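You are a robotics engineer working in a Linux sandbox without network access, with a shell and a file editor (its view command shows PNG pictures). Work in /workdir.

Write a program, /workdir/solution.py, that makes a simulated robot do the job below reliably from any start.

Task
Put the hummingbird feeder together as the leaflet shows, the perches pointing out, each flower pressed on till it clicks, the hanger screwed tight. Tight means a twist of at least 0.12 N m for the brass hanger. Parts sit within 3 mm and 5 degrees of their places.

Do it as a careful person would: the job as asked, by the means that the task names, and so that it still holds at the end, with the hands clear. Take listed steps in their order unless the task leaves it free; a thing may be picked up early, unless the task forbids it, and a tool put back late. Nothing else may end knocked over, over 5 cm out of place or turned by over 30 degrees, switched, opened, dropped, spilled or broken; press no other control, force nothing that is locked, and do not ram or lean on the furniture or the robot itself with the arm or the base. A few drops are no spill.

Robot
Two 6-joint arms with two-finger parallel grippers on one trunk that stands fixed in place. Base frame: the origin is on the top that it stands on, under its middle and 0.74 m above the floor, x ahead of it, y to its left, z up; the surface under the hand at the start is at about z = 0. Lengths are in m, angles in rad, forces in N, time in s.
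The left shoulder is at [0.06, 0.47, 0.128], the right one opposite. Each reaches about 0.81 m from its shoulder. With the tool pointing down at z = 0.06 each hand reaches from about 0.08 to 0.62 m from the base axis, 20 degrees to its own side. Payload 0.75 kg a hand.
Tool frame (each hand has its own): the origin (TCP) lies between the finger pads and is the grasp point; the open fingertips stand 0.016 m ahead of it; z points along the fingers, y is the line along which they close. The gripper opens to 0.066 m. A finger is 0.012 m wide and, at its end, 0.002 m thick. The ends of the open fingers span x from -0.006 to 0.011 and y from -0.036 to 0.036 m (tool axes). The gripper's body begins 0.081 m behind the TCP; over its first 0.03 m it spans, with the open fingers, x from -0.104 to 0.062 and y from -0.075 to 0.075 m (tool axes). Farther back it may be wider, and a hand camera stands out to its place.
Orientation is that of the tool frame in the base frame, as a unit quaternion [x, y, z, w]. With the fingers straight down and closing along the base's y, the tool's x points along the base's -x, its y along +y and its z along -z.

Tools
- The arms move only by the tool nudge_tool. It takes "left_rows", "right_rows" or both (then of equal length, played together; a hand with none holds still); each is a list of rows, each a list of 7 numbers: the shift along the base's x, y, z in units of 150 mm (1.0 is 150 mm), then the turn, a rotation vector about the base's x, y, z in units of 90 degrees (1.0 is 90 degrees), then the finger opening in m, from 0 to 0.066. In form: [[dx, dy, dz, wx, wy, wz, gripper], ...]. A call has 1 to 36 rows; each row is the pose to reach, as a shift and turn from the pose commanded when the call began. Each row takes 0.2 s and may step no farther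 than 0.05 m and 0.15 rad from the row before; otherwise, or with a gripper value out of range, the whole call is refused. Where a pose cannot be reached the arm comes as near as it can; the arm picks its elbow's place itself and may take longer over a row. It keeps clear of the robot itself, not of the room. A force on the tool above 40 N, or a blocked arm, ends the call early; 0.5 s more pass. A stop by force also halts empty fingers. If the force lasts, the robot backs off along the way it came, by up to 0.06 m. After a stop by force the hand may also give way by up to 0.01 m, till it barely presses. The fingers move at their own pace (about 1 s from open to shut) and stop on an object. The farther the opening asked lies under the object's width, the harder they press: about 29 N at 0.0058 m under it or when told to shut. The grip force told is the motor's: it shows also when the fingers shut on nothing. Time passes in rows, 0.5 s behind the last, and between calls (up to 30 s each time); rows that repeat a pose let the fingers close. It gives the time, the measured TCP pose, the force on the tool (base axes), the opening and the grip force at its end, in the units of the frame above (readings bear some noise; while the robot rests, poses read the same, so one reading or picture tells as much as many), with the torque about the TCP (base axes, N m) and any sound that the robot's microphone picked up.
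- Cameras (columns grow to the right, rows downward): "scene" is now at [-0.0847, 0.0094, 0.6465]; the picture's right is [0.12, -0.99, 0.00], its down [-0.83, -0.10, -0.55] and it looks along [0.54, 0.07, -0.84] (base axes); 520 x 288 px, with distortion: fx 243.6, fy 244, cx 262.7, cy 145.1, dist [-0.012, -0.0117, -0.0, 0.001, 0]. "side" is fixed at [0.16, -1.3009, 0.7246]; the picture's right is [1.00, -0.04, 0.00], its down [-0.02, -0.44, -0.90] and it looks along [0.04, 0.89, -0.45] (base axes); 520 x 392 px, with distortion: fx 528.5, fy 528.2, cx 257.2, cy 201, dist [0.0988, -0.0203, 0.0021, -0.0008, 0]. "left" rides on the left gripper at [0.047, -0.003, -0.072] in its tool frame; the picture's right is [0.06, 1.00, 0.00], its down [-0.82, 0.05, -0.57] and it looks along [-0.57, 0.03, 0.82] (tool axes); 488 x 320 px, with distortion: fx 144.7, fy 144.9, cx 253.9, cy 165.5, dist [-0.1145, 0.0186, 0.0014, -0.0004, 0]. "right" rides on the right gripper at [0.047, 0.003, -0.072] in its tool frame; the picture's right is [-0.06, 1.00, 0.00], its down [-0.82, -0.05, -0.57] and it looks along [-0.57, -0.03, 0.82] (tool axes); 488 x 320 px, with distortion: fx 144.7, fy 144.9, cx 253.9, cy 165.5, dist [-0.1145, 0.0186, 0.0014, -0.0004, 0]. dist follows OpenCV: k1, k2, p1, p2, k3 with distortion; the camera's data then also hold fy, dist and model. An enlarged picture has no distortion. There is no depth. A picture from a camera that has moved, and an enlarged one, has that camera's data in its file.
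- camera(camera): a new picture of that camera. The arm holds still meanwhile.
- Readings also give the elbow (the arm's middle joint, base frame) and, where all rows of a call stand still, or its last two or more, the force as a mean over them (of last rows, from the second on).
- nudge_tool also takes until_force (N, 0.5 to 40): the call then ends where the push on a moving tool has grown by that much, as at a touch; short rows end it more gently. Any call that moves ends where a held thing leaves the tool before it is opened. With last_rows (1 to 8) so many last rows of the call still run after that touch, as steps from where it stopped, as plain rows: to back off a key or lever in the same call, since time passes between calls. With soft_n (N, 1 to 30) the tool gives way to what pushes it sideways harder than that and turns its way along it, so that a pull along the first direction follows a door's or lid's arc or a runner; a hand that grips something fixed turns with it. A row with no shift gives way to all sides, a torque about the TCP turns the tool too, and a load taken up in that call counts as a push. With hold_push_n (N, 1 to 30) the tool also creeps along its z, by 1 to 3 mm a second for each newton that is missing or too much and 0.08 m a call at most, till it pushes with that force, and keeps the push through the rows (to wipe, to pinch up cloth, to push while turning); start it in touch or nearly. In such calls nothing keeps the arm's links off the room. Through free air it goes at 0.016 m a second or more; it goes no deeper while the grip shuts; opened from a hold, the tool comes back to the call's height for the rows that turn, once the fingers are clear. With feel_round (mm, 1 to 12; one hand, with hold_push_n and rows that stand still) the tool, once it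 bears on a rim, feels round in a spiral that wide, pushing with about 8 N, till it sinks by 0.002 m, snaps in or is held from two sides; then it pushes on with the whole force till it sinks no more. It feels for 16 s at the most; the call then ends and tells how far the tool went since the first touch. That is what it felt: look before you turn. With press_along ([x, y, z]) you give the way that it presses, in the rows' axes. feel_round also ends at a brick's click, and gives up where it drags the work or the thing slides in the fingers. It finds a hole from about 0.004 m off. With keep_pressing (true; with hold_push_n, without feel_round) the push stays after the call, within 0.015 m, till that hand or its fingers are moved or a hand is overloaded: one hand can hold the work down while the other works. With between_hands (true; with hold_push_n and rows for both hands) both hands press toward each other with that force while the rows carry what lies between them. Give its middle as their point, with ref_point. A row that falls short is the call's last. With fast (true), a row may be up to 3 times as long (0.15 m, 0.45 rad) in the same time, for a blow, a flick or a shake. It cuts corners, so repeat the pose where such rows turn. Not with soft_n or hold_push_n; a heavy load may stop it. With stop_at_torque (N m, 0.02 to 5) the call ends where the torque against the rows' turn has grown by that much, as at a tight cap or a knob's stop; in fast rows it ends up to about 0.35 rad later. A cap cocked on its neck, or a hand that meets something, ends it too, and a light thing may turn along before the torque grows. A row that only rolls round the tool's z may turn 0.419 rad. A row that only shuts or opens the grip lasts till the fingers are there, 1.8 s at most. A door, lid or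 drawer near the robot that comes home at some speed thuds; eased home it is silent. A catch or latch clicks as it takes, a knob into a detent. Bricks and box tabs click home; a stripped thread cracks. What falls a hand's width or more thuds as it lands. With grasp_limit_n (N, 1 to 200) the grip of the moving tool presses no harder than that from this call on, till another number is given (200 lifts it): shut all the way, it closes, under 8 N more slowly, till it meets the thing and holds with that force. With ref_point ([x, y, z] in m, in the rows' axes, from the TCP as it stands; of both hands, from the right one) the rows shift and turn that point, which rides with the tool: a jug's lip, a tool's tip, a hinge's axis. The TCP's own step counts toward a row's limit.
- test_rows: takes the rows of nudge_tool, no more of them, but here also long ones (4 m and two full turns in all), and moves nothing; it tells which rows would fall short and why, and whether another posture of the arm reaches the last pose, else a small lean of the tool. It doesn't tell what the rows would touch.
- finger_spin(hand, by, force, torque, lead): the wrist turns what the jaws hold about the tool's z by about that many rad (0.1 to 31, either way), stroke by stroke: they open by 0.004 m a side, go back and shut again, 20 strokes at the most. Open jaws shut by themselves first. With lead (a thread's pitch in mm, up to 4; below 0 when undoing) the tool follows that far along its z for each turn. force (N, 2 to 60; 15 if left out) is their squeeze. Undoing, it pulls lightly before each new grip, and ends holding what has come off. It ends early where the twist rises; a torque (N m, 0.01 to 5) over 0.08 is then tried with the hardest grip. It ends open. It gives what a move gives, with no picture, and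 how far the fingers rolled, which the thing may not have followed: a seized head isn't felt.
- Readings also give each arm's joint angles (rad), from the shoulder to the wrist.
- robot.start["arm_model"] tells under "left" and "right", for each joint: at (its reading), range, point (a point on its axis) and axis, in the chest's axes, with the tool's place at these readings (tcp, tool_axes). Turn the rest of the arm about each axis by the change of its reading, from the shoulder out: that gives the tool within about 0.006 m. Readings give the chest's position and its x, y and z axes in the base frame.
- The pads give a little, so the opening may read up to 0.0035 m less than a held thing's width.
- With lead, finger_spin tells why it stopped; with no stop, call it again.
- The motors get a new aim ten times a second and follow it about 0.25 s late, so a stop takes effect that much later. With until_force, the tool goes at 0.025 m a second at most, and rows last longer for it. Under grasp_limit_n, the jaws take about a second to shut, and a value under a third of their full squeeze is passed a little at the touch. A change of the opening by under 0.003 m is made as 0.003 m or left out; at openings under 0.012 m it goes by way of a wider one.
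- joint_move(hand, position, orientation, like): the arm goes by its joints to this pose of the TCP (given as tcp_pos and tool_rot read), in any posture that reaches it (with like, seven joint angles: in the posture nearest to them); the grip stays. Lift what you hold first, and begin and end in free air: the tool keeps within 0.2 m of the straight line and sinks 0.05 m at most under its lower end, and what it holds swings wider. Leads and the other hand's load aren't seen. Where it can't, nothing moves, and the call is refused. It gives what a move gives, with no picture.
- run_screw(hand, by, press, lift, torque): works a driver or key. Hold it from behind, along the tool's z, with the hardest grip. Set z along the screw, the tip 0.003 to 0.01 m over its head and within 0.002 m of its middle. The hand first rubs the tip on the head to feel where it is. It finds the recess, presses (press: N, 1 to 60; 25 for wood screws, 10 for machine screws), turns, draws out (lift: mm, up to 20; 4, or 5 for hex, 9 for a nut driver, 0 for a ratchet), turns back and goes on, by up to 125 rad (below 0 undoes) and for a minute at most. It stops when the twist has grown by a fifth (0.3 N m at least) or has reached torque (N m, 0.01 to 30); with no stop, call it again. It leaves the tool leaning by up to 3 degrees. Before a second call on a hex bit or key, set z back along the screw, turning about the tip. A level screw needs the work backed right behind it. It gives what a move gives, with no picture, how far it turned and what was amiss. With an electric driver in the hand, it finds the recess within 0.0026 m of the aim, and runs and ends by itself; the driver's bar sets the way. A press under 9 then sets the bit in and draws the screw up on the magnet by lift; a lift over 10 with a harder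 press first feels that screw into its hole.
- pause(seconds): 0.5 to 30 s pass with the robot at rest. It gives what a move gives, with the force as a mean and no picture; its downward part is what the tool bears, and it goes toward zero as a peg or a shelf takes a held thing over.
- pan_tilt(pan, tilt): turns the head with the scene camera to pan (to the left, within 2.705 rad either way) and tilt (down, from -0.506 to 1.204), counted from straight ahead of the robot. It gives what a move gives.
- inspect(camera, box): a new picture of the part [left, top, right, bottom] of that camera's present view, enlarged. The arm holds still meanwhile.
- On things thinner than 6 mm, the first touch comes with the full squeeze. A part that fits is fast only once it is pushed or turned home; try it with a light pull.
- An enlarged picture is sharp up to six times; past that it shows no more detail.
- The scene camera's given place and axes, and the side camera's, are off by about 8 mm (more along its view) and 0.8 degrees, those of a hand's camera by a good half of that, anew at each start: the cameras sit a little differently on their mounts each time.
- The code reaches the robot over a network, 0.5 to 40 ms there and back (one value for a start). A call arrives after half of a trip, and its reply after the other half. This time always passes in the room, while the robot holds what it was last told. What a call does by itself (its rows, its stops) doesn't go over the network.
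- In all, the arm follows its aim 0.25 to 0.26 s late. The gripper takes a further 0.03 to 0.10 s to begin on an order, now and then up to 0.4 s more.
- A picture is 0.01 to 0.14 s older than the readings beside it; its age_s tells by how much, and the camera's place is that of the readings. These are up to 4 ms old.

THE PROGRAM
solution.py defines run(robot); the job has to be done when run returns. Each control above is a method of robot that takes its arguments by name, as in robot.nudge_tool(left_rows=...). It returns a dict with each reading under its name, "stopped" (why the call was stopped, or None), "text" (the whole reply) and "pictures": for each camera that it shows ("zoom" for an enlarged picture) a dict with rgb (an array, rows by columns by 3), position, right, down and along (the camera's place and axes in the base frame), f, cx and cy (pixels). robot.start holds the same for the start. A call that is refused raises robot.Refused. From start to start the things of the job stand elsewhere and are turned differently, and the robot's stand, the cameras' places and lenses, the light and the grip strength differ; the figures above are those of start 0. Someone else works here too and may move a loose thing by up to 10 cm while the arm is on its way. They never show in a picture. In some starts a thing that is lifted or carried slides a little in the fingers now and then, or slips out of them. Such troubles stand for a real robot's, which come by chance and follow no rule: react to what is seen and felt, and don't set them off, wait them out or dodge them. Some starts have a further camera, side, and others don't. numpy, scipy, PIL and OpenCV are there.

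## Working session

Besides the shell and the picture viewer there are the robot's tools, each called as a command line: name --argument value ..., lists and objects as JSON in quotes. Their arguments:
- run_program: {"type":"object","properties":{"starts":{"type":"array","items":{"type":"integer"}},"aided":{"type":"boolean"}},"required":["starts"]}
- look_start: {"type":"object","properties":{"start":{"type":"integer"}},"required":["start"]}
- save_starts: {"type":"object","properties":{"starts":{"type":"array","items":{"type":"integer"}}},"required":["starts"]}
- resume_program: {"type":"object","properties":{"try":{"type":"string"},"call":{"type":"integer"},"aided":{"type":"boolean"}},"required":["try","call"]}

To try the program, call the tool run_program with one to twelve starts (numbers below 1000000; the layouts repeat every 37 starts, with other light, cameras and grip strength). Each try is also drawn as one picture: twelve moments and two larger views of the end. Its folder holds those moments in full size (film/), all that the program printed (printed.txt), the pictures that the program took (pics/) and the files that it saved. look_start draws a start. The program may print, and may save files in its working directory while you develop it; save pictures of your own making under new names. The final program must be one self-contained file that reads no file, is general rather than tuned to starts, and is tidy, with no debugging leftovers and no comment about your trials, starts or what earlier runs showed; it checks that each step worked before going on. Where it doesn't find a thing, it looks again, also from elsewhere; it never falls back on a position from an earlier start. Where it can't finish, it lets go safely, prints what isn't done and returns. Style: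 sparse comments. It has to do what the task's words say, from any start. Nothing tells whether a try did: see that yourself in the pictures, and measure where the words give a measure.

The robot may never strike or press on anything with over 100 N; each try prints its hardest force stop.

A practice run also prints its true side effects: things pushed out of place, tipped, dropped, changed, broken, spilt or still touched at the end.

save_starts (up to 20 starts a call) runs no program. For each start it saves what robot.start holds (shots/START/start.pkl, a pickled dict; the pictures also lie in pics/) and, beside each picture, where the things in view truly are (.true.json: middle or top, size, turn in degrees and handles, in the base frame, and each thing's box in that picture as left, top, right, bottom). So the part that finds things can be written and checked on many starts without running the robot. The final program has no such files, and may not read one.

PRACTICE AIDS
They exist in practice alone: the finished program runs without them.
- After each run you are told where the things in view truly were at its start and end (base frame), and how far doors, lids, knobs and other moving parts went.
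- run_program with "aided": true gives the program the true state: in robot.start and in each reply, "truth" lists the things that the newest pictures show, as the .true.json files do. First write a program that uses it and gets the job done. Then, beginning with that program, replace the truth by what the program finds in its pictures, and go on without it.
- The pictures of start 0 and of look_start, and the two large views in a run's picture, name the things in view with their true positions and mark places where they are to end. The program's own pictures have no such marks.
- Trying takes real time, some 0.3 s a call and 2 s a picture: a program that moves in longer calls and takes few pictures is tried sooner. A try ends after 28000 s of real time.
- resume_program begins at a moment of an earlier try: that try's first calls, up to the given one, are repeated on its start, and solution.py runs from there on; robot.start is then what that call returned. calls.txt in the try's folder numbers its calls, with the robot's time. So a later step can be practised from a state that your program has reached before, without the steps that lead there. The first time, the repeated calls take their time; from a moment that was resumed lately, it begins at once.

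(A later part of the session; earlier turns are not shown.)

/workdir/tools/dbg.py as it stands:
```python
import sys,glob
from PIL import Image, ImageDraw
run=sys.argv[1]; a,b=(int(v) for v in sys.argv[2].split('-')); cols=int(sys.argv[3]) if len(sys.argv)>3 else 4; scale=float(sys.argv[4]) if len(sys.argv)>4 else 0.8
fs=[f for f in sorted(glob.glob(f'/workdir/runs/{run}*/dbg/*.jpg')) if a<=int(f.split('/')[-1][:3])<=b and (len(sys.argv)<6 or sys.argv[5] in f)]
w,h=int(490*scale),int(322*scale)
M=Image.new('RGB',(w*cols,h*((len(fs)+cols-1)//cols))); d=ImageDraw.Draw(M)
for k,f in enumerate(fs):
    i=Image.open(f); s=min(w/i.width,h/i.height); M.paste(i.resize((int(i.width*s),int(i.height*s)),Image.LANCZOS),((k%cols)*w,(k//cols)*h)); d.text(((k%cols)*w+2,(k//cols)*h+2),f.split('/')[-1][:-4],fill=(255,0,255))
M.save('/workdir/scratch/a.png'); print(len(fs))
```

```bash
cd /workdir; grep -E "site|CHECKPOINT (perch|cover)" runs/039*/log.txt runs/038*/log.txt | cut -c1-200
```

```text
runs/039_start10/log.txt:[  60    75] site [343.4  15.8   6.8] tilt 0@-87 yaw 39 -> [270.  40.   0.] tilt 0@0 yaw 61
runs/039_start10/log.txt:[ 259   327] CHECKPOINT perch call 259 t 326.8
runs/039_start10/log.txt:[ 343   423] CHECKPOINT cover call 343 t 423.4
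runs/039_start11/log.txt:[  37    41] site [310.9  -1.    1.3] tilt 1@87 yaw 40 -> [200.  10.   0.] tilt 0@0 yaw 40
runs/039_start11/log.txt:[ 224   310] CHECKPOINT perch call 224 t 309.6
runs/039_start11/log.txt:[ 368   482] CHECKPOINT cover call 368 t 481.7
runs/039_start12/log.txt:[  37    41] site [301.  -10.3  -9. ] tilt 0@59 yaw -33 -> [210.   0.   0.] tilt 0@0 yaw -48
runs/039_start12/log.txt:[ 122   147] site [304.8  -8.1  -8.9] tilt 0@57 yaw -45 -> [220.   0.   0.] tilt 0@0 yaw -45
runs/039_start12/log.txt:[ 318   397] CHECKPOINT perch call 318 t 397.4
runs/039_start12/log.txt:[ 403   494] CHECKPOINT cover call 403 t 494.2
runs/039_start13/log.txt:[  37    44] site [320.2 113.9  14.6] tilt 1@179 yaw 20 -> [300.  90.   0.] tilt 0@0 yaw -2
runs/039_start13/log.txt:[ 252   340] CHECKPOINT perch call 252 t 339.5
runs/039_start13/log.txt:[ 418   581] CHECKPOINT cover call 418 t 581.2
runs/039_start13/log.txt:[1231  1692] CHECKPOINT perch call 1231 t 1692.1
runs/039_start14/log.txt:[  38    43] site [208.6  26.7 -13. ] tilt 0@-56 yaw 24 -> [180.  10.   0.] tilt 0@0 yaw 46
runs/039_start14/log.txt:[ 293   359] CHECKPOINT perch call 293 t 359.3
runs/039_start14/log.txt:[ 386   460] CHECKPOINT cover call 386 t 460.0
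runs/039_start15/log.txt:[  61    76] site [178.5  74.2   2.6] tilt 0@163 yaw -46 -> [200.  50.   0.] tilt 0@0 yaw -38
runs/039_start15/log.txt:[ 282   382] CHECKPOINT perch call 282 t 381.8
runs/039_start15/log.txt:[ 423   563] CHECKPOINT cover call 423 t 562.8
runs/039_start15/log.txt:[1056  1422] CHECKPOINT perch call 1056 t 1422.2
runs/039_start16/log.txt:[  37    39] site [292.2  -8.5   1.4] tilt 0@-68 yaw 35 -> [220. -20.   0.] tilt 0@0 yaw 50
runs/039_start16/log.txt:[ 290   398] CHECKPOINT perch call 290 t 398.4
runs/039_start16/log.txt:[ 367   495] CHECKPOINT cover call 367 t 494.9
runs/039_start9/log.txt:[  37    43] site [348.1 123.9   5.6] tilt 0@128 yaw -4 -> [310. 100.   0.] tilt 0@0 yaw -26
runs/039_start9/log.txt:[ 228   276] CHECKPOINT perch call 228 t 276.5
runs/039_start9/log.txt:[ 397   495] CHECKPOINT cover call 397 t 494.7
runs/038_start5/log.txt:[  37    40] site [333.1  -7.4   9.7] tilt 0@-160 yaw 52 -> [250.   0.   0.] tilt 0@0 yaw 59
runs/038_start5/log.txt:[ 237   304] CHECKPOINT perch call 237 t 303.9
runs/038_start5/log.txt:[ 312   396] CHECKPOINT cover call 312 t 396.1
runs/038_start5/log.txt:[ 930  1226] CHECKPOINT perch call 930 t 1225.5
runs/038_start6/log.txt:[  37    39] site [311.2  -7.5   9. ] tilt 0@-159 yaw 14 -> [210.  10.   0.] tilt 0@0 yaw 44
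runs/038_start6/log.txt:[ 236   308] CHECKPOINT perch call 236 t 308.4
runs/038_start6/log.txt:[ 316   400] CHECKPOINT cover call 316 t 400.1
runs/038_start7/log.txt:[  38    43] site [211.5  83.8   6.4] tilt 0@51 yaw 1 -> [180.  60.   0.] tilt 0@0 yaw -36
runs/038_start7/log.txt:[ 251   299] CHECKPOINT perch call 251 t 298.7
runs/038_start7/log.txt:[ 330   391] CHECKPOINT cover call 330 t 390.8
runs/038_start8/log.txt:[  38    43] site [294.7  19.3   1.8] tilt 0@42 yaw 31 -> [240.  40.   0.] tilt 0@0 yaw 54
runs/038_start8/log.txt:[ 230   288] CHECKPOINT perch call 230 t 287.7
runs/038_start8/log.txt:[ 312   399] CHECKPOINT cover call 312 t 398.8
```

```bash
cd /workdir && python3 tools/dbg.py 039_start10 177-188 4 0.9
```

```text
12
```

View /workdir/scratch/a.png

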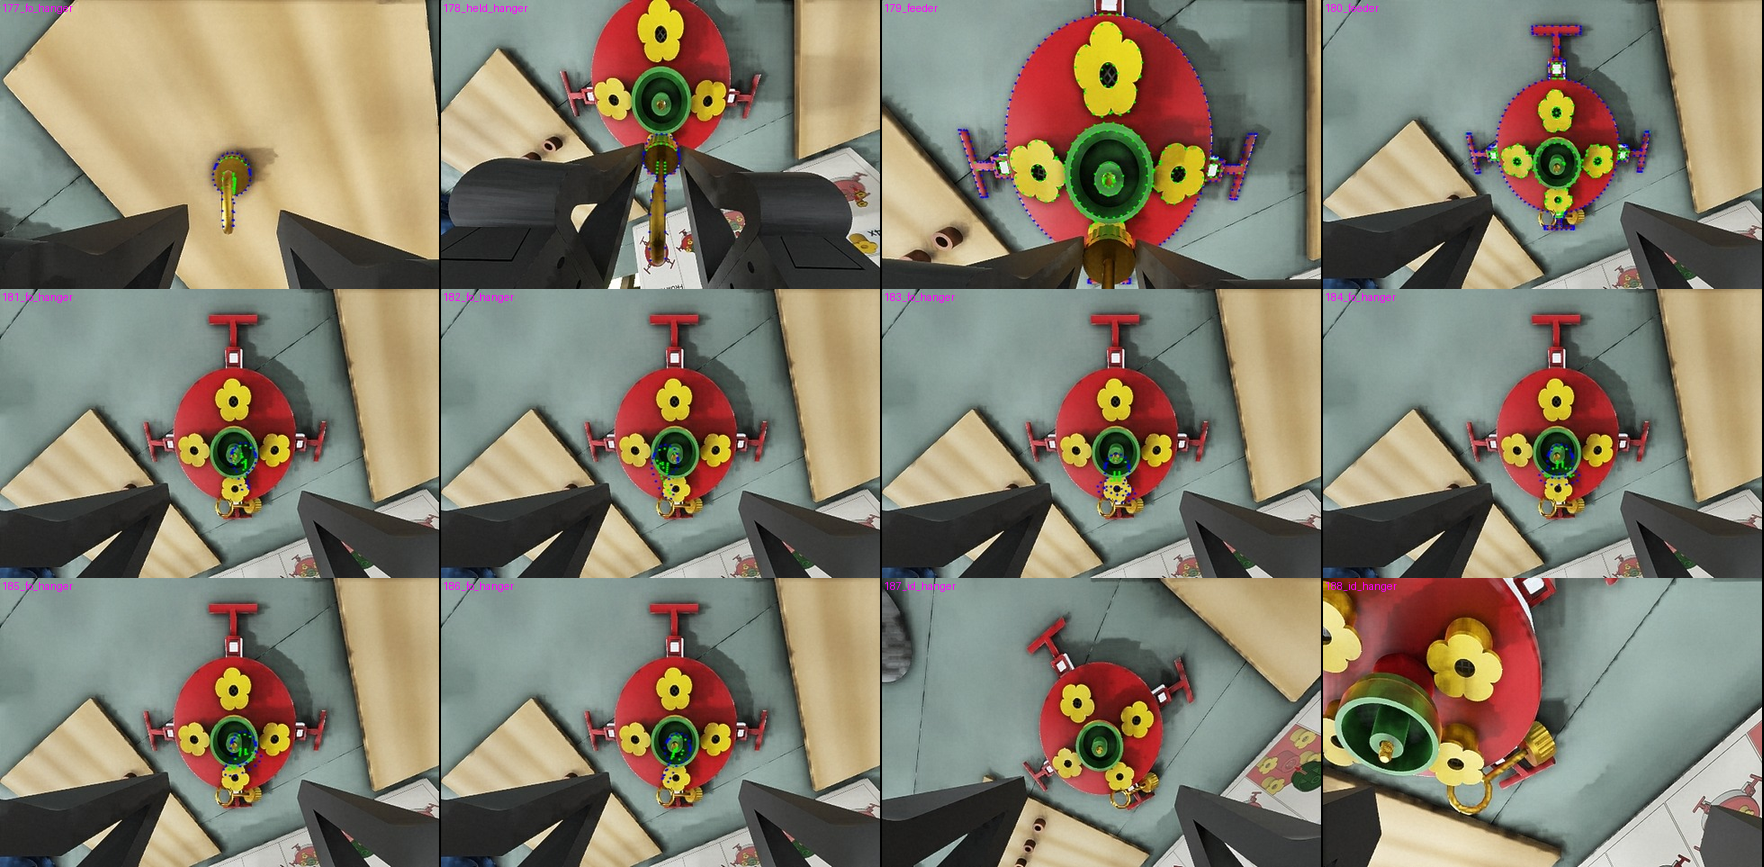

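```bash
cd /workdir && grep -B14 -m2 "perch does not go" runs/039_start12/log.txt | cut -c1-220; echo ======; grep -B14 "perch does not go" runs/039_start14/log.txt | cut -c1-220
```

```text
[ 224   276]   held #59 score 0.96/0.89 share 0.95 hold moved [0.6 0.1 0.4] [ 0.  -0.7 -0.9]
[ 225   276]   feeder #60 score 0.80/0.49 share 0.51 [-0.5  0.4  0.2  0.3 -0.3  0.4]
[ 234   285]   lower [-0.2 -1.7 18.3] [-0.8 -0.8 18.1] [ 1.2 -0.7 17. ] [ 0.3  0.5 16.9] [ 0.3  0.5 17. ] ![-0.9 -0.3  9.8]F2 ![-1.1  0.3  6.2]F-0
[ 236   287]   seat ![-0.5 -0.   1.4]F6 ![-0.4 -0.1  1.4]F6
[ 240   290]   feeder #61 score 0.97/0.67 share 0.27 [-0.4 -0.3  0.2 -0.3  0.1 -0.3]
[ 240   290]   follow perch #62 score 0.99/0.86 share 0.97 [-0.3  0.6  0.   0.6  3.5  0. ]
[ 240   290]   confirm perch True real 344
[ 244   299] identify perch #63 #64 score 0.97/0.91 share 1.00 [281.4 200.7  10.8] tilt 0@14 yaw -172 TRUE [267. 200.  18.] [0.01, 0.026] 0
[ 244   299]   grasp left lay width 14.7 pitch 12 tilt 12 side 8 skew [0. 0. 0.] tests 5
[ 246   305]   follow perch #65 score 0.94/0.93 share 0.88 [ 1.1 -1.2 -0.4 -0.2 -0.1  0.1]
[ 252   311]   picked gap 14.1 force 33.2
[ 252   311]   vantage [ 17.8 -17.5  45. ] tilt 12 side 136 at [284.7 -55.6  32.2]
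[ 254   316]   held #66 score 1.00/0.92 share 0.46 hold moved [-0.1  0.2  4.2] [ 0.4  7.4 -1.1]
[ 255   316]   feeder #67 score 1.00/0.36 share 0.22 [ 0.9 -1.9  0.1  0.  -0.5 -0.3]
Trying again: the perch does not go onto its seat
[ 263   329]   set down [385.1 418.7   0.3] tilt 0@67 yaw -19
[ 269   338] identify perch #68 #69 score 0.89/0.96 share 1.00 [384.9 418.7   1.8] tilt 0@-170 yaw -19 TRUE [396. 414.   8.] [0.0, 0.016] 0
[ 269   338]   grasp left lay width 14.7 pitch 12 tilt 12 side 161 skew [0. 0. 0.] tests 5
[ 271   341]   follow perch #70 score 0.95/0.91 share 0.88 [-0.3 -0.2 -0.4 -0.1  0.1 -0.4]
[ 275   346]   picked gap 14.1 force 33.0
Trying again: the perch does not go onto its seat
======
[ 212   246]   picked gap 14.4 force 29.4
[ 213   246]   vantage [ 18.1 -17.2  45. ] tilt 0 side 137 at [240.7 -47.   28.6]
[ 215   252]   held #51 score 0.98/0.86 share 0.59 hold moved [0.3 0.  0.6] [-0.3  0.   0.1]
[ 216   252]   feeder #52 score 1.00/0.74 share 0.40 [ 1.8 -1.3  0.4 -0.   0.3 -0.1]
[ 225   278]    >> nudge_tool the left tool went since the first touch: [0.0002, 0.0009, -0.0001]
[ 226   278]   lower [-1.  -0.9 18. ] [-1.   0.1 15. ] [-0.4  0.8 14.1] [ 0.5  0.5 14.2] [ 0.9  1.2 14.3] ![ 1.  -0.7 13.6]F-0 ![ 0.6 -0.5 11.4]F2 FELT[ 0.4 -0.1  0.8] gap 14.2
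[ 227   279]   seat ![ 0.4 -0.9  0.9]F3
[ 231   283]   feeder #53 score 0.94/0.78 share 0.42 [ 0.6 -1.1 -0.2 -0.2  0.   0.2]
[ 231   283]   follow perch #54 score 0.97/0.97 share 0.94 [ 1.  -0.5  0.  -0.6 -0.8  0.5]
[ 231   283]   confirm perch True real 355
[ 235   290] identify perch #55 #56 score 0.95/0.93 share 1.00 [268.2 181.   10.2] tilt 0@-138 yaw 90 TRUE [268. 193.  18.] [0.01, 0.026] 0
[ 237   292]   grasp left lay width 14.7 pitch 0 tilt 0 side -90 skew [0. 0. 0.] tests 23
[ 239   297]   follow perch #57 score 1.00/0.86 share 0.86 [ 1.7 -0.1  0.2 -0.3  0.6 -0.3]
[ 243   302]   picked gap 14.200000000000001 force 29.1
Trying again: the perch does not go onto its seat
```

```bash
cd /workdir && for s in 9 13 15; do echo "== $s"; grep -B7 -A1 "cover does not go" runs/039_start$s/log.txt | cut -c1-260; done; echo == 11;  grep -B9 -A6 "No cover sits" runs/039_start11/log.txt | cut -c1-260
```

```text
== 9
[ 336   404]   feeder #86 score 0.84/0.66 share 0.75 [-1.7 -4.8  1.  -0.4  0.6 -0.5]
[ 336   404]   follow gasket #87 score 1.00/0.90 share 0.96 [ 0.1 -0.6  1.6 -0.1 -0.   0. ]
[ 336   404]   grasp right lay width 32 pitch 36 tilt 36 side 243 skew [0. 0. 0.] tests 9
[ 338   408]   follow cover #88 score 0.94/0.82 share 1.00 [-0.7 -1.9  0.5 -0.2 -0.1  0.1]
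[ 345   416]   picked gap 31.0 force 32.9
[ 347   418]   held #89 score 0.88/0.87 share 0.56 hold moved [-0.2  0.1  0.4] [ 0.1 -0.6 -0.1]
[ 351   423]   lower [ 0.4  0.1 63.3] ![-0.1  1.  62.4]F2 ![ 1.   0.9 61. ]F0
Trying again: the cover does not go onto its seat
[ 357   434]   set down [ 382.4 -311.3    6. ] tilt 0@-165 yaw -49
== 13
[ 353   487]   feeder #86 score 0.77/0.58 share 0.75 [ 6.  -6.   0.2  0.1 -0.1 -0. ]
[ 353   487]   follow gasket #87 score 1.00/0.74 share 0.95 [-0.7 -0.8  1.6  0.2 -0.1 -0.2]
[ 353   487]   grasp right lay width 32 pitch 24 tilt 24 side 222 skew [0. 0. 0.] tests 10
[ 355   491]   follow cover #88 score 0.96/0.84 share 0.88 [ 0.3 -0.5  1.1  0.4 -0.1  0.1]
[ 362   499]   picked gap 30.599999999999998 force 30.9
[ 364   501]   held #89 score 0.94/0.85 share 0.58 hold moved [ 0.6  0.  -0.4] [-0.   0.1  0.4]
[ 372   509]   lower [ 0.5  1.3 64.6] [-0.1  1.3 62.5] [-0.4  0.7 61.7] [-0.4  0.6 61.8] [-0.5 -0.2 61. ] ![-0.8 -0.9 56. ]F-1 ![ 0.9  1.5 57.2]F1
Trying again: the cover does not go onto its seat
[ 378   519]   set down [ 382.1 -315.8    8.6] tilt 1@-128 yaw -48
== 15
[ 327   436]   feeder #97 score 0.77/0.58 share 0.82 [ 7.2 -4.8  0.4 -0.4  0.1 -1.5]
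[ 327   436]   follow gasket #98 score 1.00/0.80 share 0.97 [-0.2 -0.8  2.3 -0.9 -0.9  0.2]
[ 327   436]   grasp right lay width 32 pitch 0 tilt 0 side 214 skew [0. 0. 0.] tests 16
[ 329   440]   follow cover #99 score 1.00/0.97 share 0.81 [ 0.2  0.3  0.  -0.  -0.1  0. ]
[ 336   448]   picked gap 31.099999999999998 force 28.3
[ 338   451]   held #100 score 0.98/0.87 share 0.64 hold moved [-0.2 -0.1 -0. ] [-0.  -0.1  0.5]
[ 346   458]   lower [-0.1 -0.4 62.7] [ 0.7 -0.9 63.1] [ 0.9 -0.  65.8] [ 0.8 -0.2 63.8] [-0.1 -0.6 61.2] ![-0.2  0.4 59.7]F1 ![ 0.3  0.6 57.6]F1
Trying again: the cover does not go onto its seat
[ 353   470]   set down [ 382.5 -386.8    2.9] tilt 1@-160 yaw -60
--
[ 361   480]   feeder #103 score 0.96/0.65 share 0.61 [ 0.4  0.3  0.  -0.1  0.2  0. ]
[ 361   480]   follow gasket #104 score 1.00/0.87 share 0.96 [-0.  -0.9  2.5 -0.8 -0.7 -0.1]
[ 361   480]   grasp right lay width 32 pitch 0 tilt 4 side 203 skew [0. 0. 0.] tests 16
[ 363   484]   follow cover #105 score 1.00/0.96 share 0.82 [ 0.1 -0.  -0.2 -0.1 -0.   0. ]
[ 367   489]   picked gap 31.0 force 28.2
[ 369   493]   held #106 score 1.00/0.91 share 0.63 hold moved [-0.  -0.1  0.2] [ 0.1 -0.   0.6]
[ 377   501]   lower [ 0.4 -0.1 62.1] [ 0.1 -0.1 62.2] [ 0.7 -0.3 62.3] [-0.2  0.9 64.9] [ 0.3 -0.3 64. ] ![-0.3  0.4 61.8]F2 ![-0.6  0.1 57.1]F1
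Trying again: the cover does not go onto its seat
[ 383   512]   set down [ 382.6 -386.5    5.7] tilt 1@-164 yaw 26
== 11
[ 276   370]   grasp right lay width 32 pitch 0 tilt 1 side 213 skew [0. 0. 0.] tests 7
[ 278   374]   follow cover #72 score 1.00/0.96 share 0.81 [-0.1  0.1 -0.3  0.4 -0.   0.2]
[ 283   380]   picked gap 31.2 force 33.1
[ 285   383]   held #73 score 0.94/0.84 share 0.57 hold moved [ 0.5 -0.2 -0. ] [ 0.1 -0.4 -0.3]
[ 292   390]   lower [ 1.7  0.  64.6] [ 0.7  0.1 62.5] [ 0.5  0.2 64.9] [ 0.2  0.  62.8] ![-0.5  0.7 55.3]F1 ![-0.1 -0.3 51.7]F-1
[ 299   396]   lower [-0.6 -0.4 26.4] [-0.2 -0.7 27.5] [ 0.1  1.1 28.7] [-0.3  1.  28.8] [-0.  -0.3 27.6] ![-0.6 -1.  20.3]F0 ![ 0.6 -0.1 19.2]F1
[ 304   402]   seat ![-0.1 -0.3 13.1]F6 ![ 0.2  0.3 12.6]F13 ![ 0.2  0.4 12.4]F18 ![ 0.2  0.5 12.4]F19 ![ 0.1  0.5 12.4]F22
[ 308   406]   feeder #74 score 0.82/0.58 share 0.62 [ 0.4 -0.7  0.8  0.7  0.8 -0.5]
[ 308   406]   follow cover #75 score 0.94/0.84 share 1.00 [-0.7  0.6 10.8 -0.5 -1.2 -3.3]
No cover sits well on the seat.
[ 308   406]   confirm cover False real 516
[ 313   417] identify cover #76 #77 score 0.95/0.82 share 1.00 [198.5   9.6  38.9] tilt 1@37 yaw 35 TRUE [202.  12.  56.] [0.039, 0.073] 0
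[ 313   417]   grasp left standing width 32 pitch 0 tilt 1 side 112 skew [0. 0. 0.] tests 7
[ 315   420]   follow cover #78 score 0.90/0.86 share 0.80 [-0.2 -0.1  0.5  0.1 -0.4  0.3]
[ 322   428]   picked gap 31.2 force 33.1
[ 323   428]   held #79 score 0.96/0.88 share 0.70 hold moved [-0.3  0.1  0.5] [ 0.1 -0.  -0.3]
```

```bash
cd /workdir && for s in 9 13; do echo "== $s"; awk '/CHECKPOINT perch/{f=1} /CHECKPOINT gasket/{exit} f' runs/039_start$s/log.txt | cut -c1-290; done
```

```text
== 9
[ 228   276] CHECKPOINT perch call 228 t 276.5
[ 233   276]   feeder #59 score 0.94/0.69 share 1.00 [309.9  98.6   6.5] tilt 0@91 yaw -26
[ 233   276] survey #60
[ 237   282] identify gasket #61 #62 score 0.93/0.99 share 1.00 [389.8 317.9  10.2] tilt 0@-27 yaw 0 TRUE [391. 314.  15.] [0.01, 0.021] 0
[ 237   282]   grasp left lay width 7.3 pitch 0 tilt 0 side 153 skew [0. 0. 0.] tests 9
[ 239   286]   follow gasket #63 score 0.97/0.93 share 0.78 [-0.1 -0.3 -0.  -0.2  0.   0. ]
[ 244   292]   picked gap 6.2 force 32.9
[ 244   292]   vantage [ 0.  0. 86.] tilt 0 side 201 at [290.  162.3  40.9]
[ 246   295]   held #64 score 0.99/1.00 share 0.68 hold moved [-0.  -0.1  0.8] [ 0.2 -0.3 -0. ]
[ 247   295]   feeder #65 score 0.96/0.73 share 0.62 [-0.6 -0.5  0.1  0.2  0.   0. ]
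[ 255   304]   lower [ 0.  -0.2 12.7] [ 0.3 -0.2 12.7] [ 0.4 -0.8 11.3] [-0.6  0.3 10.8] [-0.6  0.4 10.8] ![ 1.1 -0.2  6.4]F2 ![ 1.1 -0.4  4.3]F4
[ 258   308]   seat ![-1.8  3.1  5.5]F0 ![-1.4  2.8  3.7]F11 ![-0.4  2.3  3.7]F9
[ 262   312]   feeder #66 score 0.83/0.63 share 0.63 [-2.1  2.7 -0.4 -0.   0.3  0.5]
[ 262   312]   follow gasket #67 score 0.99/0.89 share 0.98 [-0.  -0.7  4.8 -2.7  1.  -0.2]
No gasket sits well on the seat.
[ 262   312]   confirm gasket False real 387
[ 266   318] identify gasket #68 #69 score 0.97/0.91 share 1.00 [311.  101.5  25.2] tilt 2@143 yaw 0 TRUE [310.  99.  30.] [0.022, 0.039] 2
[ 266   318]   grasp left lay width 7.3 pitch 0 tilt 2 side 128 skew [0. 0. 0.] tests 9
[ 268   321]   follow gasket #70 score 0.94/0.80 share 0.76 [ 0.   0.   0.1  0.2 -0.1  0.1]
[ 275   328]   picked gap 6.2 force 33.1
[ 275   328]   vantage [ 0.  0. 86.] tilt 0 side 42 at [264.8 150.4  43.4]
[ 277   332]   held #71 score 0.99/0.93 share 0.69 hold moved [-0.  -0.   0.5] [ 0.5  0.2 -0. ]
[ 278   332]   feeder #72 score 0.93/0.74 share 0.64 [ 0.1  0.1  0.6  0.  -0.2  0.1]
[ 283   339]   lower [ 0.2 -0.3 11.7] ![-0.2 -0.7  5. ]F4 ![-0.1 -0.5  2.2]F3
[ 286   342]   seat ![-1.9  2.3  4.2]F-1 ![-2.3  2.8  0.6]F3 ![-2.   2.1  0. ]F6
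[ 290   346]   feeder #73 score 0.90/0.70 share 0.77 [-0.7  2.3 -0.1  0.3 -0.4  0.3]
[ 290   346]   follow gasket #74 score 0.99/0.90 share 0.98 [ 3.  -4.3  5.9 -4.6 -2.4 -0.3]
No gasket sits well on the seat.
[ 290   346]   confirm gasket False real 433
[ 294   352] identify gasket #75 #76 score 0.97/0.88 share 1.00 [307.1 102.4  26.7] tilt 6@38 yaw -0 TRUE [307. 100.  32.] [0.016, 0.047] 7
[ 294   352]   grasp left lay width 7.3 pitch 0 tilt 6 side 38 skew [0. 0. 0.] tests 9
[ 296   358]   follow gasket #77 score 0.95/0.89 share 0.78 [-1.2 -0.5 -0.1 -0.3 -0.3  0.3]
[ 303   365]   picked gap 5.4 force 33.0
[ 303   365]   vantage [ 0.  0. 86.] tilt 0 side 43 at [263.  151.2  43.7]
[ 305   367]   held #78 score 0.99/0.91 share 0.69 hold moved [-0.  -0.   0.7] [0.1 0.2 0.4]
[ 306   367]   feeder #79 score 0.94/0.75 share 0.67 [-1.  -0.3  0.1 -0.3  0.2 -0.1]
[ 316   378]   lower [ 1.8 -1.8 12.9] [ 0.3 -2.2 12.4] [-1.  -1.  13.3] [-0.2  0.3  9.3] [ 1.2 -0.  12.5] ![ 0.8 -0.7  8.3]F2 ![-0.1 -0.9  3.9]F3
[ 319   381]   seat ![-2.1  2.4  5.6]F-1 ![-2.4  2.9  1.7]F3 ![-1.6  1.4  1.1]F3
[ 323   385]   feeder #80 score 0.89/0.66 share 0.75 [-1.9  2.  -1.5  0.4 -0.3  0.3]
[ 323   385]   follow gasket #81 score 0.99/0.90 share 0.97 [ 0.5 -0.5  2.6  0.5 -0.3  0.1]
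[ 323   385]   confirm gasket True real 484
== 13
[ 252   340] CHECKPOINT perch call 252 t 339.5
[ 257   340]   feeder #63 score 0.95/0.74 share 1.00 [305.1  82.9  15.2] tilt 0@143 yaw -2
[ 257   340] survey #64
[ 261   346] identify gasket #65 #66 score 0.93/0.99 share 1.00 [391.9 317.1   9.4] tilt 0@-31 yaw 1 TRUE [391. 314.  15.] [0.01, 0.021] 0
[ 261   346]   grasp left lay width 7.3 pitch 0 tilt 0 side 149 skew [0. 0. 0.] tests 10
[ 263   350]   follow gasket #67 score 0.97/0.92 share 0.80 [ 0.4 -0.8  0.7 -0.   0.1  0.1]
[ 267   355]   picked gap 5.5 force 31.7
[ 267   355]   vantage [ 0.  0. 86.] tilt 0 side 56 at [246.7 125.   39.3]
[ 269   359]   held #68 score 0.99/0.92 share 0.63 hold moved [ 0.  -0.   0.7] [ 0.3 -0.5 -1.5]
[ 270   359]   feeder #69 score 0.94/0.76 share 0.68 [-0.9 -0.6  0.5 -0.5  0.1 -0.3]
[ 281   387]    >> nudge_tool the left tool went since the first touch: [-0.0058, 0.0046, 0.0]
[ 282   388]   lower [ 0.4 -0.3 12.1] [ 0.8 -0.1 11.7] [ 0.4  0.9 11.6] [ 0.6  0.4 12.5] [ 0.4 -0.5 12.4] ![0.1 0.1 7.8]F3 ![-0.  -0.6  5.5]F10 FELT[-6.   4.1  5.6] gap 5.5
[ 283   390]   vantage [ 0.  0. 86.] tilt 0 side 55 at [245.9 124.9  40.3]
[ 285   391]   held #70 score 0.99/0.92 share 0.67 hold moved [0.1 0.  0.1] [1.3 0.6 0.1]
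[ 286   391]   feeder #71 score 0.93/0.71 share 0.71 [-4.7  4.4  0.1  0.2  0.   0.4]
[ 294   416]    >> nudge_tool the left tool went since the first touch: [-0.0053, 0.0046, 0.0]
[ 295   417]   lower [ 0.1  1.1 12.1] [ 0.3  0.2 11.5] ![-1.  -0.6  6.3]F2 ![-0.9 -0.7  5.4]F12 FELT[-6.2  3.9  5.4] gap 5.5
[ 296   419]   vantage [ 0.  0. 86.] tilt 2 side 55 at [241.1 129.3  40.6]
[ 298   420]   held #72 score 0.51/0.39 share 0.67 hold moved [-0.  -0.1  4.9] [-1.8  0.7 -0.4]
Trying again: the gasket sits badly in the fingers
[ 300   426]    >> nudge_tool stopped in row 12 (left hand): the held thing left the tool; the commanded pose is now the measured one
[ 301   427]    SHORT stopped in row 12 (l wanted [ 92.8 -12.4 231.4   2.   97.5  28.8] q [ 99.1 -13.7 211.    1.9 115.8  -6.4] slack 114
[ 309   432]   feeder #73 score 0.96/0.71 share 1.00 [296.9  91.8  14.3] tilt 1@162 yaw -2
[ 309   432] survey #74
[ 313   439] identify gasket #75 #76 score 0.96/0.91 share 1.00 [293.1 234.6  15.5] tilt 5@87 yaw -47 TRUE [292. 232.  21.] [0.007, 0.035] 5
[ 313   439]   grasp left lay width 7.3 pitch 0 tilt 5 side 102 skew [0. 0. 0.] tests 10
[ 315   443]   follow gasket #77 score 0.99/0.89 share 0.81 [ 0.6 -0.6  0.6  0.1 -0.1 -0. ]
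[ 321   450]   picked gap 6.3 force 31.1
[ 321   450]   vantage [ 0.  0. 86.] tilt 0 side 57 at [240.8 128.2  40.8]
[ 323   452]   held #78 score 0.99/0.88 share 0.67 hold moved [-0.  0.  1.] [-0.  -0.3 -0.2]
[ 324   452]   feeder #79 score 0.92/0.73 share 0.68 [-4.5  4.1  0.1 -0.  -0.1 -0.2]
[ 333   462]   lower [ 2.2  0.9 11.3] [ 1.8 -0.3 10.9] [ 0.1 -1.  11.5] [ 0.2  0.1 11.9] ![-0.3 -0.   6.3]F1 ![-0.5 -0.4  4.4]F8
[ 336   466]   seat ![-3.2  0.1  5. ]F-2 ![-3.7  1.2  2.1]F2 ![-3.3  0.8  0.7]F1
[ 340   470]   feeder #80 score 0.94/0.66 share 0.66 [-1.6  0.5 -1.3  0.2 -0.  -0.3]
[ 340   470]   follow gasket #81 score 0.99/0.96 share 0.97 [-0.7 -0.6  2.3  0.2  1.  -0. ]
[ 340   470]   confirm gasket True real 629
```

```bash
cd /workdir && grep -h "TRUTH.*gasket" runs/03*/log.txt | cut -c1-120; for r in runs/037* runs/038* runs/039*; do echo "== $r"; awk '/CHECKPOINT perch/{f=1} /CHECKPOINT gasket/{exit} f' $r/log.txt | grep -E "lower|seat|follow gasket|feeder|confirm" | grep -A4 -E "lower" | grep -v "^--" | sed -E 's/lower .* (![^!]*![^!]*)$/lower \1/; s/score [^[]*//; s/^\[[^]]*\] *//' | tr '\n' '|' | cut -c1-420; echo; done
```

```text
[ 952  1104] TRUTH basin gasket r 0.0 at 41.0 z 27 [0.022, 0.032] yaw -1.0 tilt 0
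[ 964  1202] TRUTH basin gasket r 0.0 at -40.0 z 27 [0.022, 0.032] yaw 13.0 tilt 0
[ 931  1226] TRUTH basin gasket r 0.0 at 42.0 z 27 [0.022, 0.032] yaw 15.0 tilt 0
[ 837  1032] TRUTH basin gasket r 0.0 at -44.0 z 27 [0.022, 0.032] yaw 18.0 tilt 0
[ 900  1051] TRUTH basin gasket r 0.0 at 38.0 z 27 [0.022, 0.032] yaw 0.0 tilt 0
[ 879  1123] TRUTH basin gasket r 0.0 at 41.0 z 27 [0.022, 0.032] yaw 4.0 tilt 0
[ 930  1187] TRUTH basin gasket r 1.0 at -36.0 z 27 [0.022, 0.032] yaw 25.0 tilt 0
[1233  1692] TRUTH basin gasket r 1.4 at -36.0 z 27 [0.022, 0.032] yaw 6.0 tilt 0
[ 928  1113] TRUTH basin gasket r 0.0 at -44.0 z 27 [0.022, 0.032] yaw 15.0 tilt 0
[1058  1422] TRUTH basin gasket r 1.0 at -24.0 z 27 [0.022, 0.032] yaw 31.0 tilt 0
[ 881  1145] TRUTH basin gasket r 1.0 at 41.0 z 27 [0.022, 0.032] yaw -15.0 tilt 0
== runs/037_start4

== runs/038_start5
lower ![-0.5  0.4  5.4]F3 ![-0.3 -1.1  3.6]F4|seat ![-1.8  2.7  4.4]F-0 ![-2.5  3.   1.2]F3 ![-2.3  2.9  0.8]F2|feeder #69 [-2.4  1.8 -1.3  0.7  0.2  0.1]|follow gasket #70 [-0.3 -0.2  2.6 -0.4  0.9  0.1]|confirm gasket True real 445|

== runs/038_start6
lower ![-0.3  0.1  6. ]F3 ![-0.1 -0.1  2.8]F3|seat ![-1.3  2.7  4.7]F-2 ![-1.3  2.6  2.8]F10 ![-0.9  1.7  3. ]F6|feeder #74 [-1.   0.8 -1.7  0.  -0.1 -0.1]|follow gasket #75 [ 0.9  0.   2.5  0.2  1.4 -0.2]|confirm gasket True real 448|

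== runs/038_start7
lower ![0.  0.  6.5]F4 ![ 0.2 -0.6  3.8]F5|seat ![-1.4  2.7  5.1]F-1 ![-1.1  2.2  3. ]F7 ![-0.9  1.9  3. ]F10|feeder #66 [ 0.2  2.9 -1.6 -0.2 -0.1 -0.1]|follow gasket #67 [ 0.2  0.2  2.4 -0.   0.3 -0. ]|confirm gasket True real 436|

== runs/038_start8
lower ![ 0.3 -0.9  6.3]F2 ![ 0.2 -0.6  2.8]F2|seat ![-1.   1.9  4.7]F-3 ![-1.2  2.2  1.1]F3 ![-1.   1.8  0.3]F2|feeder #64 [-2.3  0.5 -0.9  0.4  0.1 -0.4]|follow gasket #65 [-0.3 -0.4  1.9 -0.1  1.2 -0. ]|confirm gasket True real 418|

== runs/039_start10
lower ![0.4 0.3 4.8]F4 ![0.4 0.3 4.7]F14|seat ![-1.1  1.8  4.6]F-1 ![-1.4  2.4  0.4]F6 ![-1.2  1.5  0.6]F4|feeder #73 [ 0.2  0.3 -1.4  0.3  0.2  0. ]|follow gasket #74 [0.4 0.5 2.9 0.6 0.7 0.1]|confirm gasket True real 453|

== runs/039_start11
lower ![-0.4  0.5  6. ]F3 ![-0.6  0.1  3.9]F1|seat ![-1.4  2.9  5.1]F-1 ![-1.4  3.4  1.6]F6 ![-1.   2.2  1.8]F6|feeder #64 [ 1.6  1.5 -1.   0.3 -0.4 -0.6]|follow gasket #65 [-0.2 -0.5  1.7  0.2  1.1 -0.1]|confirm gasket True real 436|

== runs/039_start12
lower ![-0.5 -0.1  5.7]F2 ![ 0.4 -0.3  3.5]F0|seat ![-1.3  3.3  3.1]F-1 ![-1.8  3.2 -0.2]F3 ![-1.8  3.  -1.7]F3|feeder #85 [-2.3 -0.  -2.  -0.1 -0.5 -0.1]|follow gasket #86 [-0.3 -0.7  2.7  0.1  1.2 -0.1]|confirm gasket True real 531|

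== runs/039_start13
lower ![0.1 0.1 7.8]F3 ![-0.  -0.6  5.5]F10 FELT[-6.   4.1  5.6] gap 5.5|feeder #71 [-4.7  4.4  0.1  0.2  0.   0.4]|lower ![-1.  -0.6  6.3]F2 ![-0.9 -0.7  5.4]F12 FELT[-6.2  3.9  5.4] gap 5.5|feeder #73 [296.9  91.8  14.3] tilt 1@162 yaw -2|follow gasket #77 [ 0.6 -0.6  0.6  0.1 -0.1 -0. ]|feeder #79 [-4.5  4.1  0.1 -0.  -0.1 -0.2]|lower ![-0.3 -0.   6.3]F1 ![-0.5 -0.4  4.4]F8|seat ![-3.2  0.1  5. ]F-2 ![-3.7  1.2  2

== runs/039_start14
lower ![0.1 0.1 6.7]F3 ![ 0.7 -0.5  3.4]F1|seat ![-0.1  3.1  5. ]F-2 ![-0.6  2.9  2. ]F5 ![-0.6  1.5  2. ]F1|feeder #72 [-2.6  0.8 -1.   0.3  0.1 -0.1]|follow gasket #73 [ 0.6  0.1  2.  -0.   0.5 -0.1]|confirm gasket True real 502|

== runs/039_start15
lower ![ 0.4 -0.4  5.8]F2 ![ 0.4 -0.8  3.3]F6|seat ![-0.9  1.6  4.6]F-1 ![-1.3  1.8  1.2]F3 ![-1.4  1.2  0.3]F2|feeder #91 [-0.8 -0.6 -1.8  0.7  0.4  0.2]|follow gasket #92 [ 0.1 -0.7  2.9  0.3  0.8  0.1]|confirm gasket True real 520|

== runs/039_start16
lower ![ 1.1 -0.4  7.7]F2 ![ 0.5 -0.5  4.7]F6|seat ![-0.1  2.   5.5]F-2 ![-0.2  2.3  4.5]F10 ![0.5 0.8 4.5]F4|feeder #88 [ 1.   1.2 -1.   0.2 -0.   0.3]|follow gasket #89 [ 0.1 -0.5  2.5  0.2  1.  -0.1]|confirm gasket True real 528|

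== runs/039_start9
lower ![ 1.1 -0.2  6.4]F2 ![ 1.1 -0.4  4.3]F4|seat ![-1.8  3.1  5.5]F0 ![-1.4  2.8  3.7]F11 ![-0.4  2.3  3.7]F9|feeder #66 [-2.1  2.7 -0.4 -0.   0.3  0.5]|follow gasket #67 [-0.  -0.7  4.8 -2.7  1.  -0.2]|No gasket sits well on the seat.|lower ![-0.2 -0.7  5. ]F4 ![-0.1 -0.5  2.2]F3|seat ![-1.9  2.3  4.2]F-1 ![-2.3  2.8  0.6]F3 ![-2.   2.1  0. ]F6|feeder #73 [-0.7  2.3 -0.1  0.3 -0.4  0.3]|follow gasket #74 [ 3.  -4.
```

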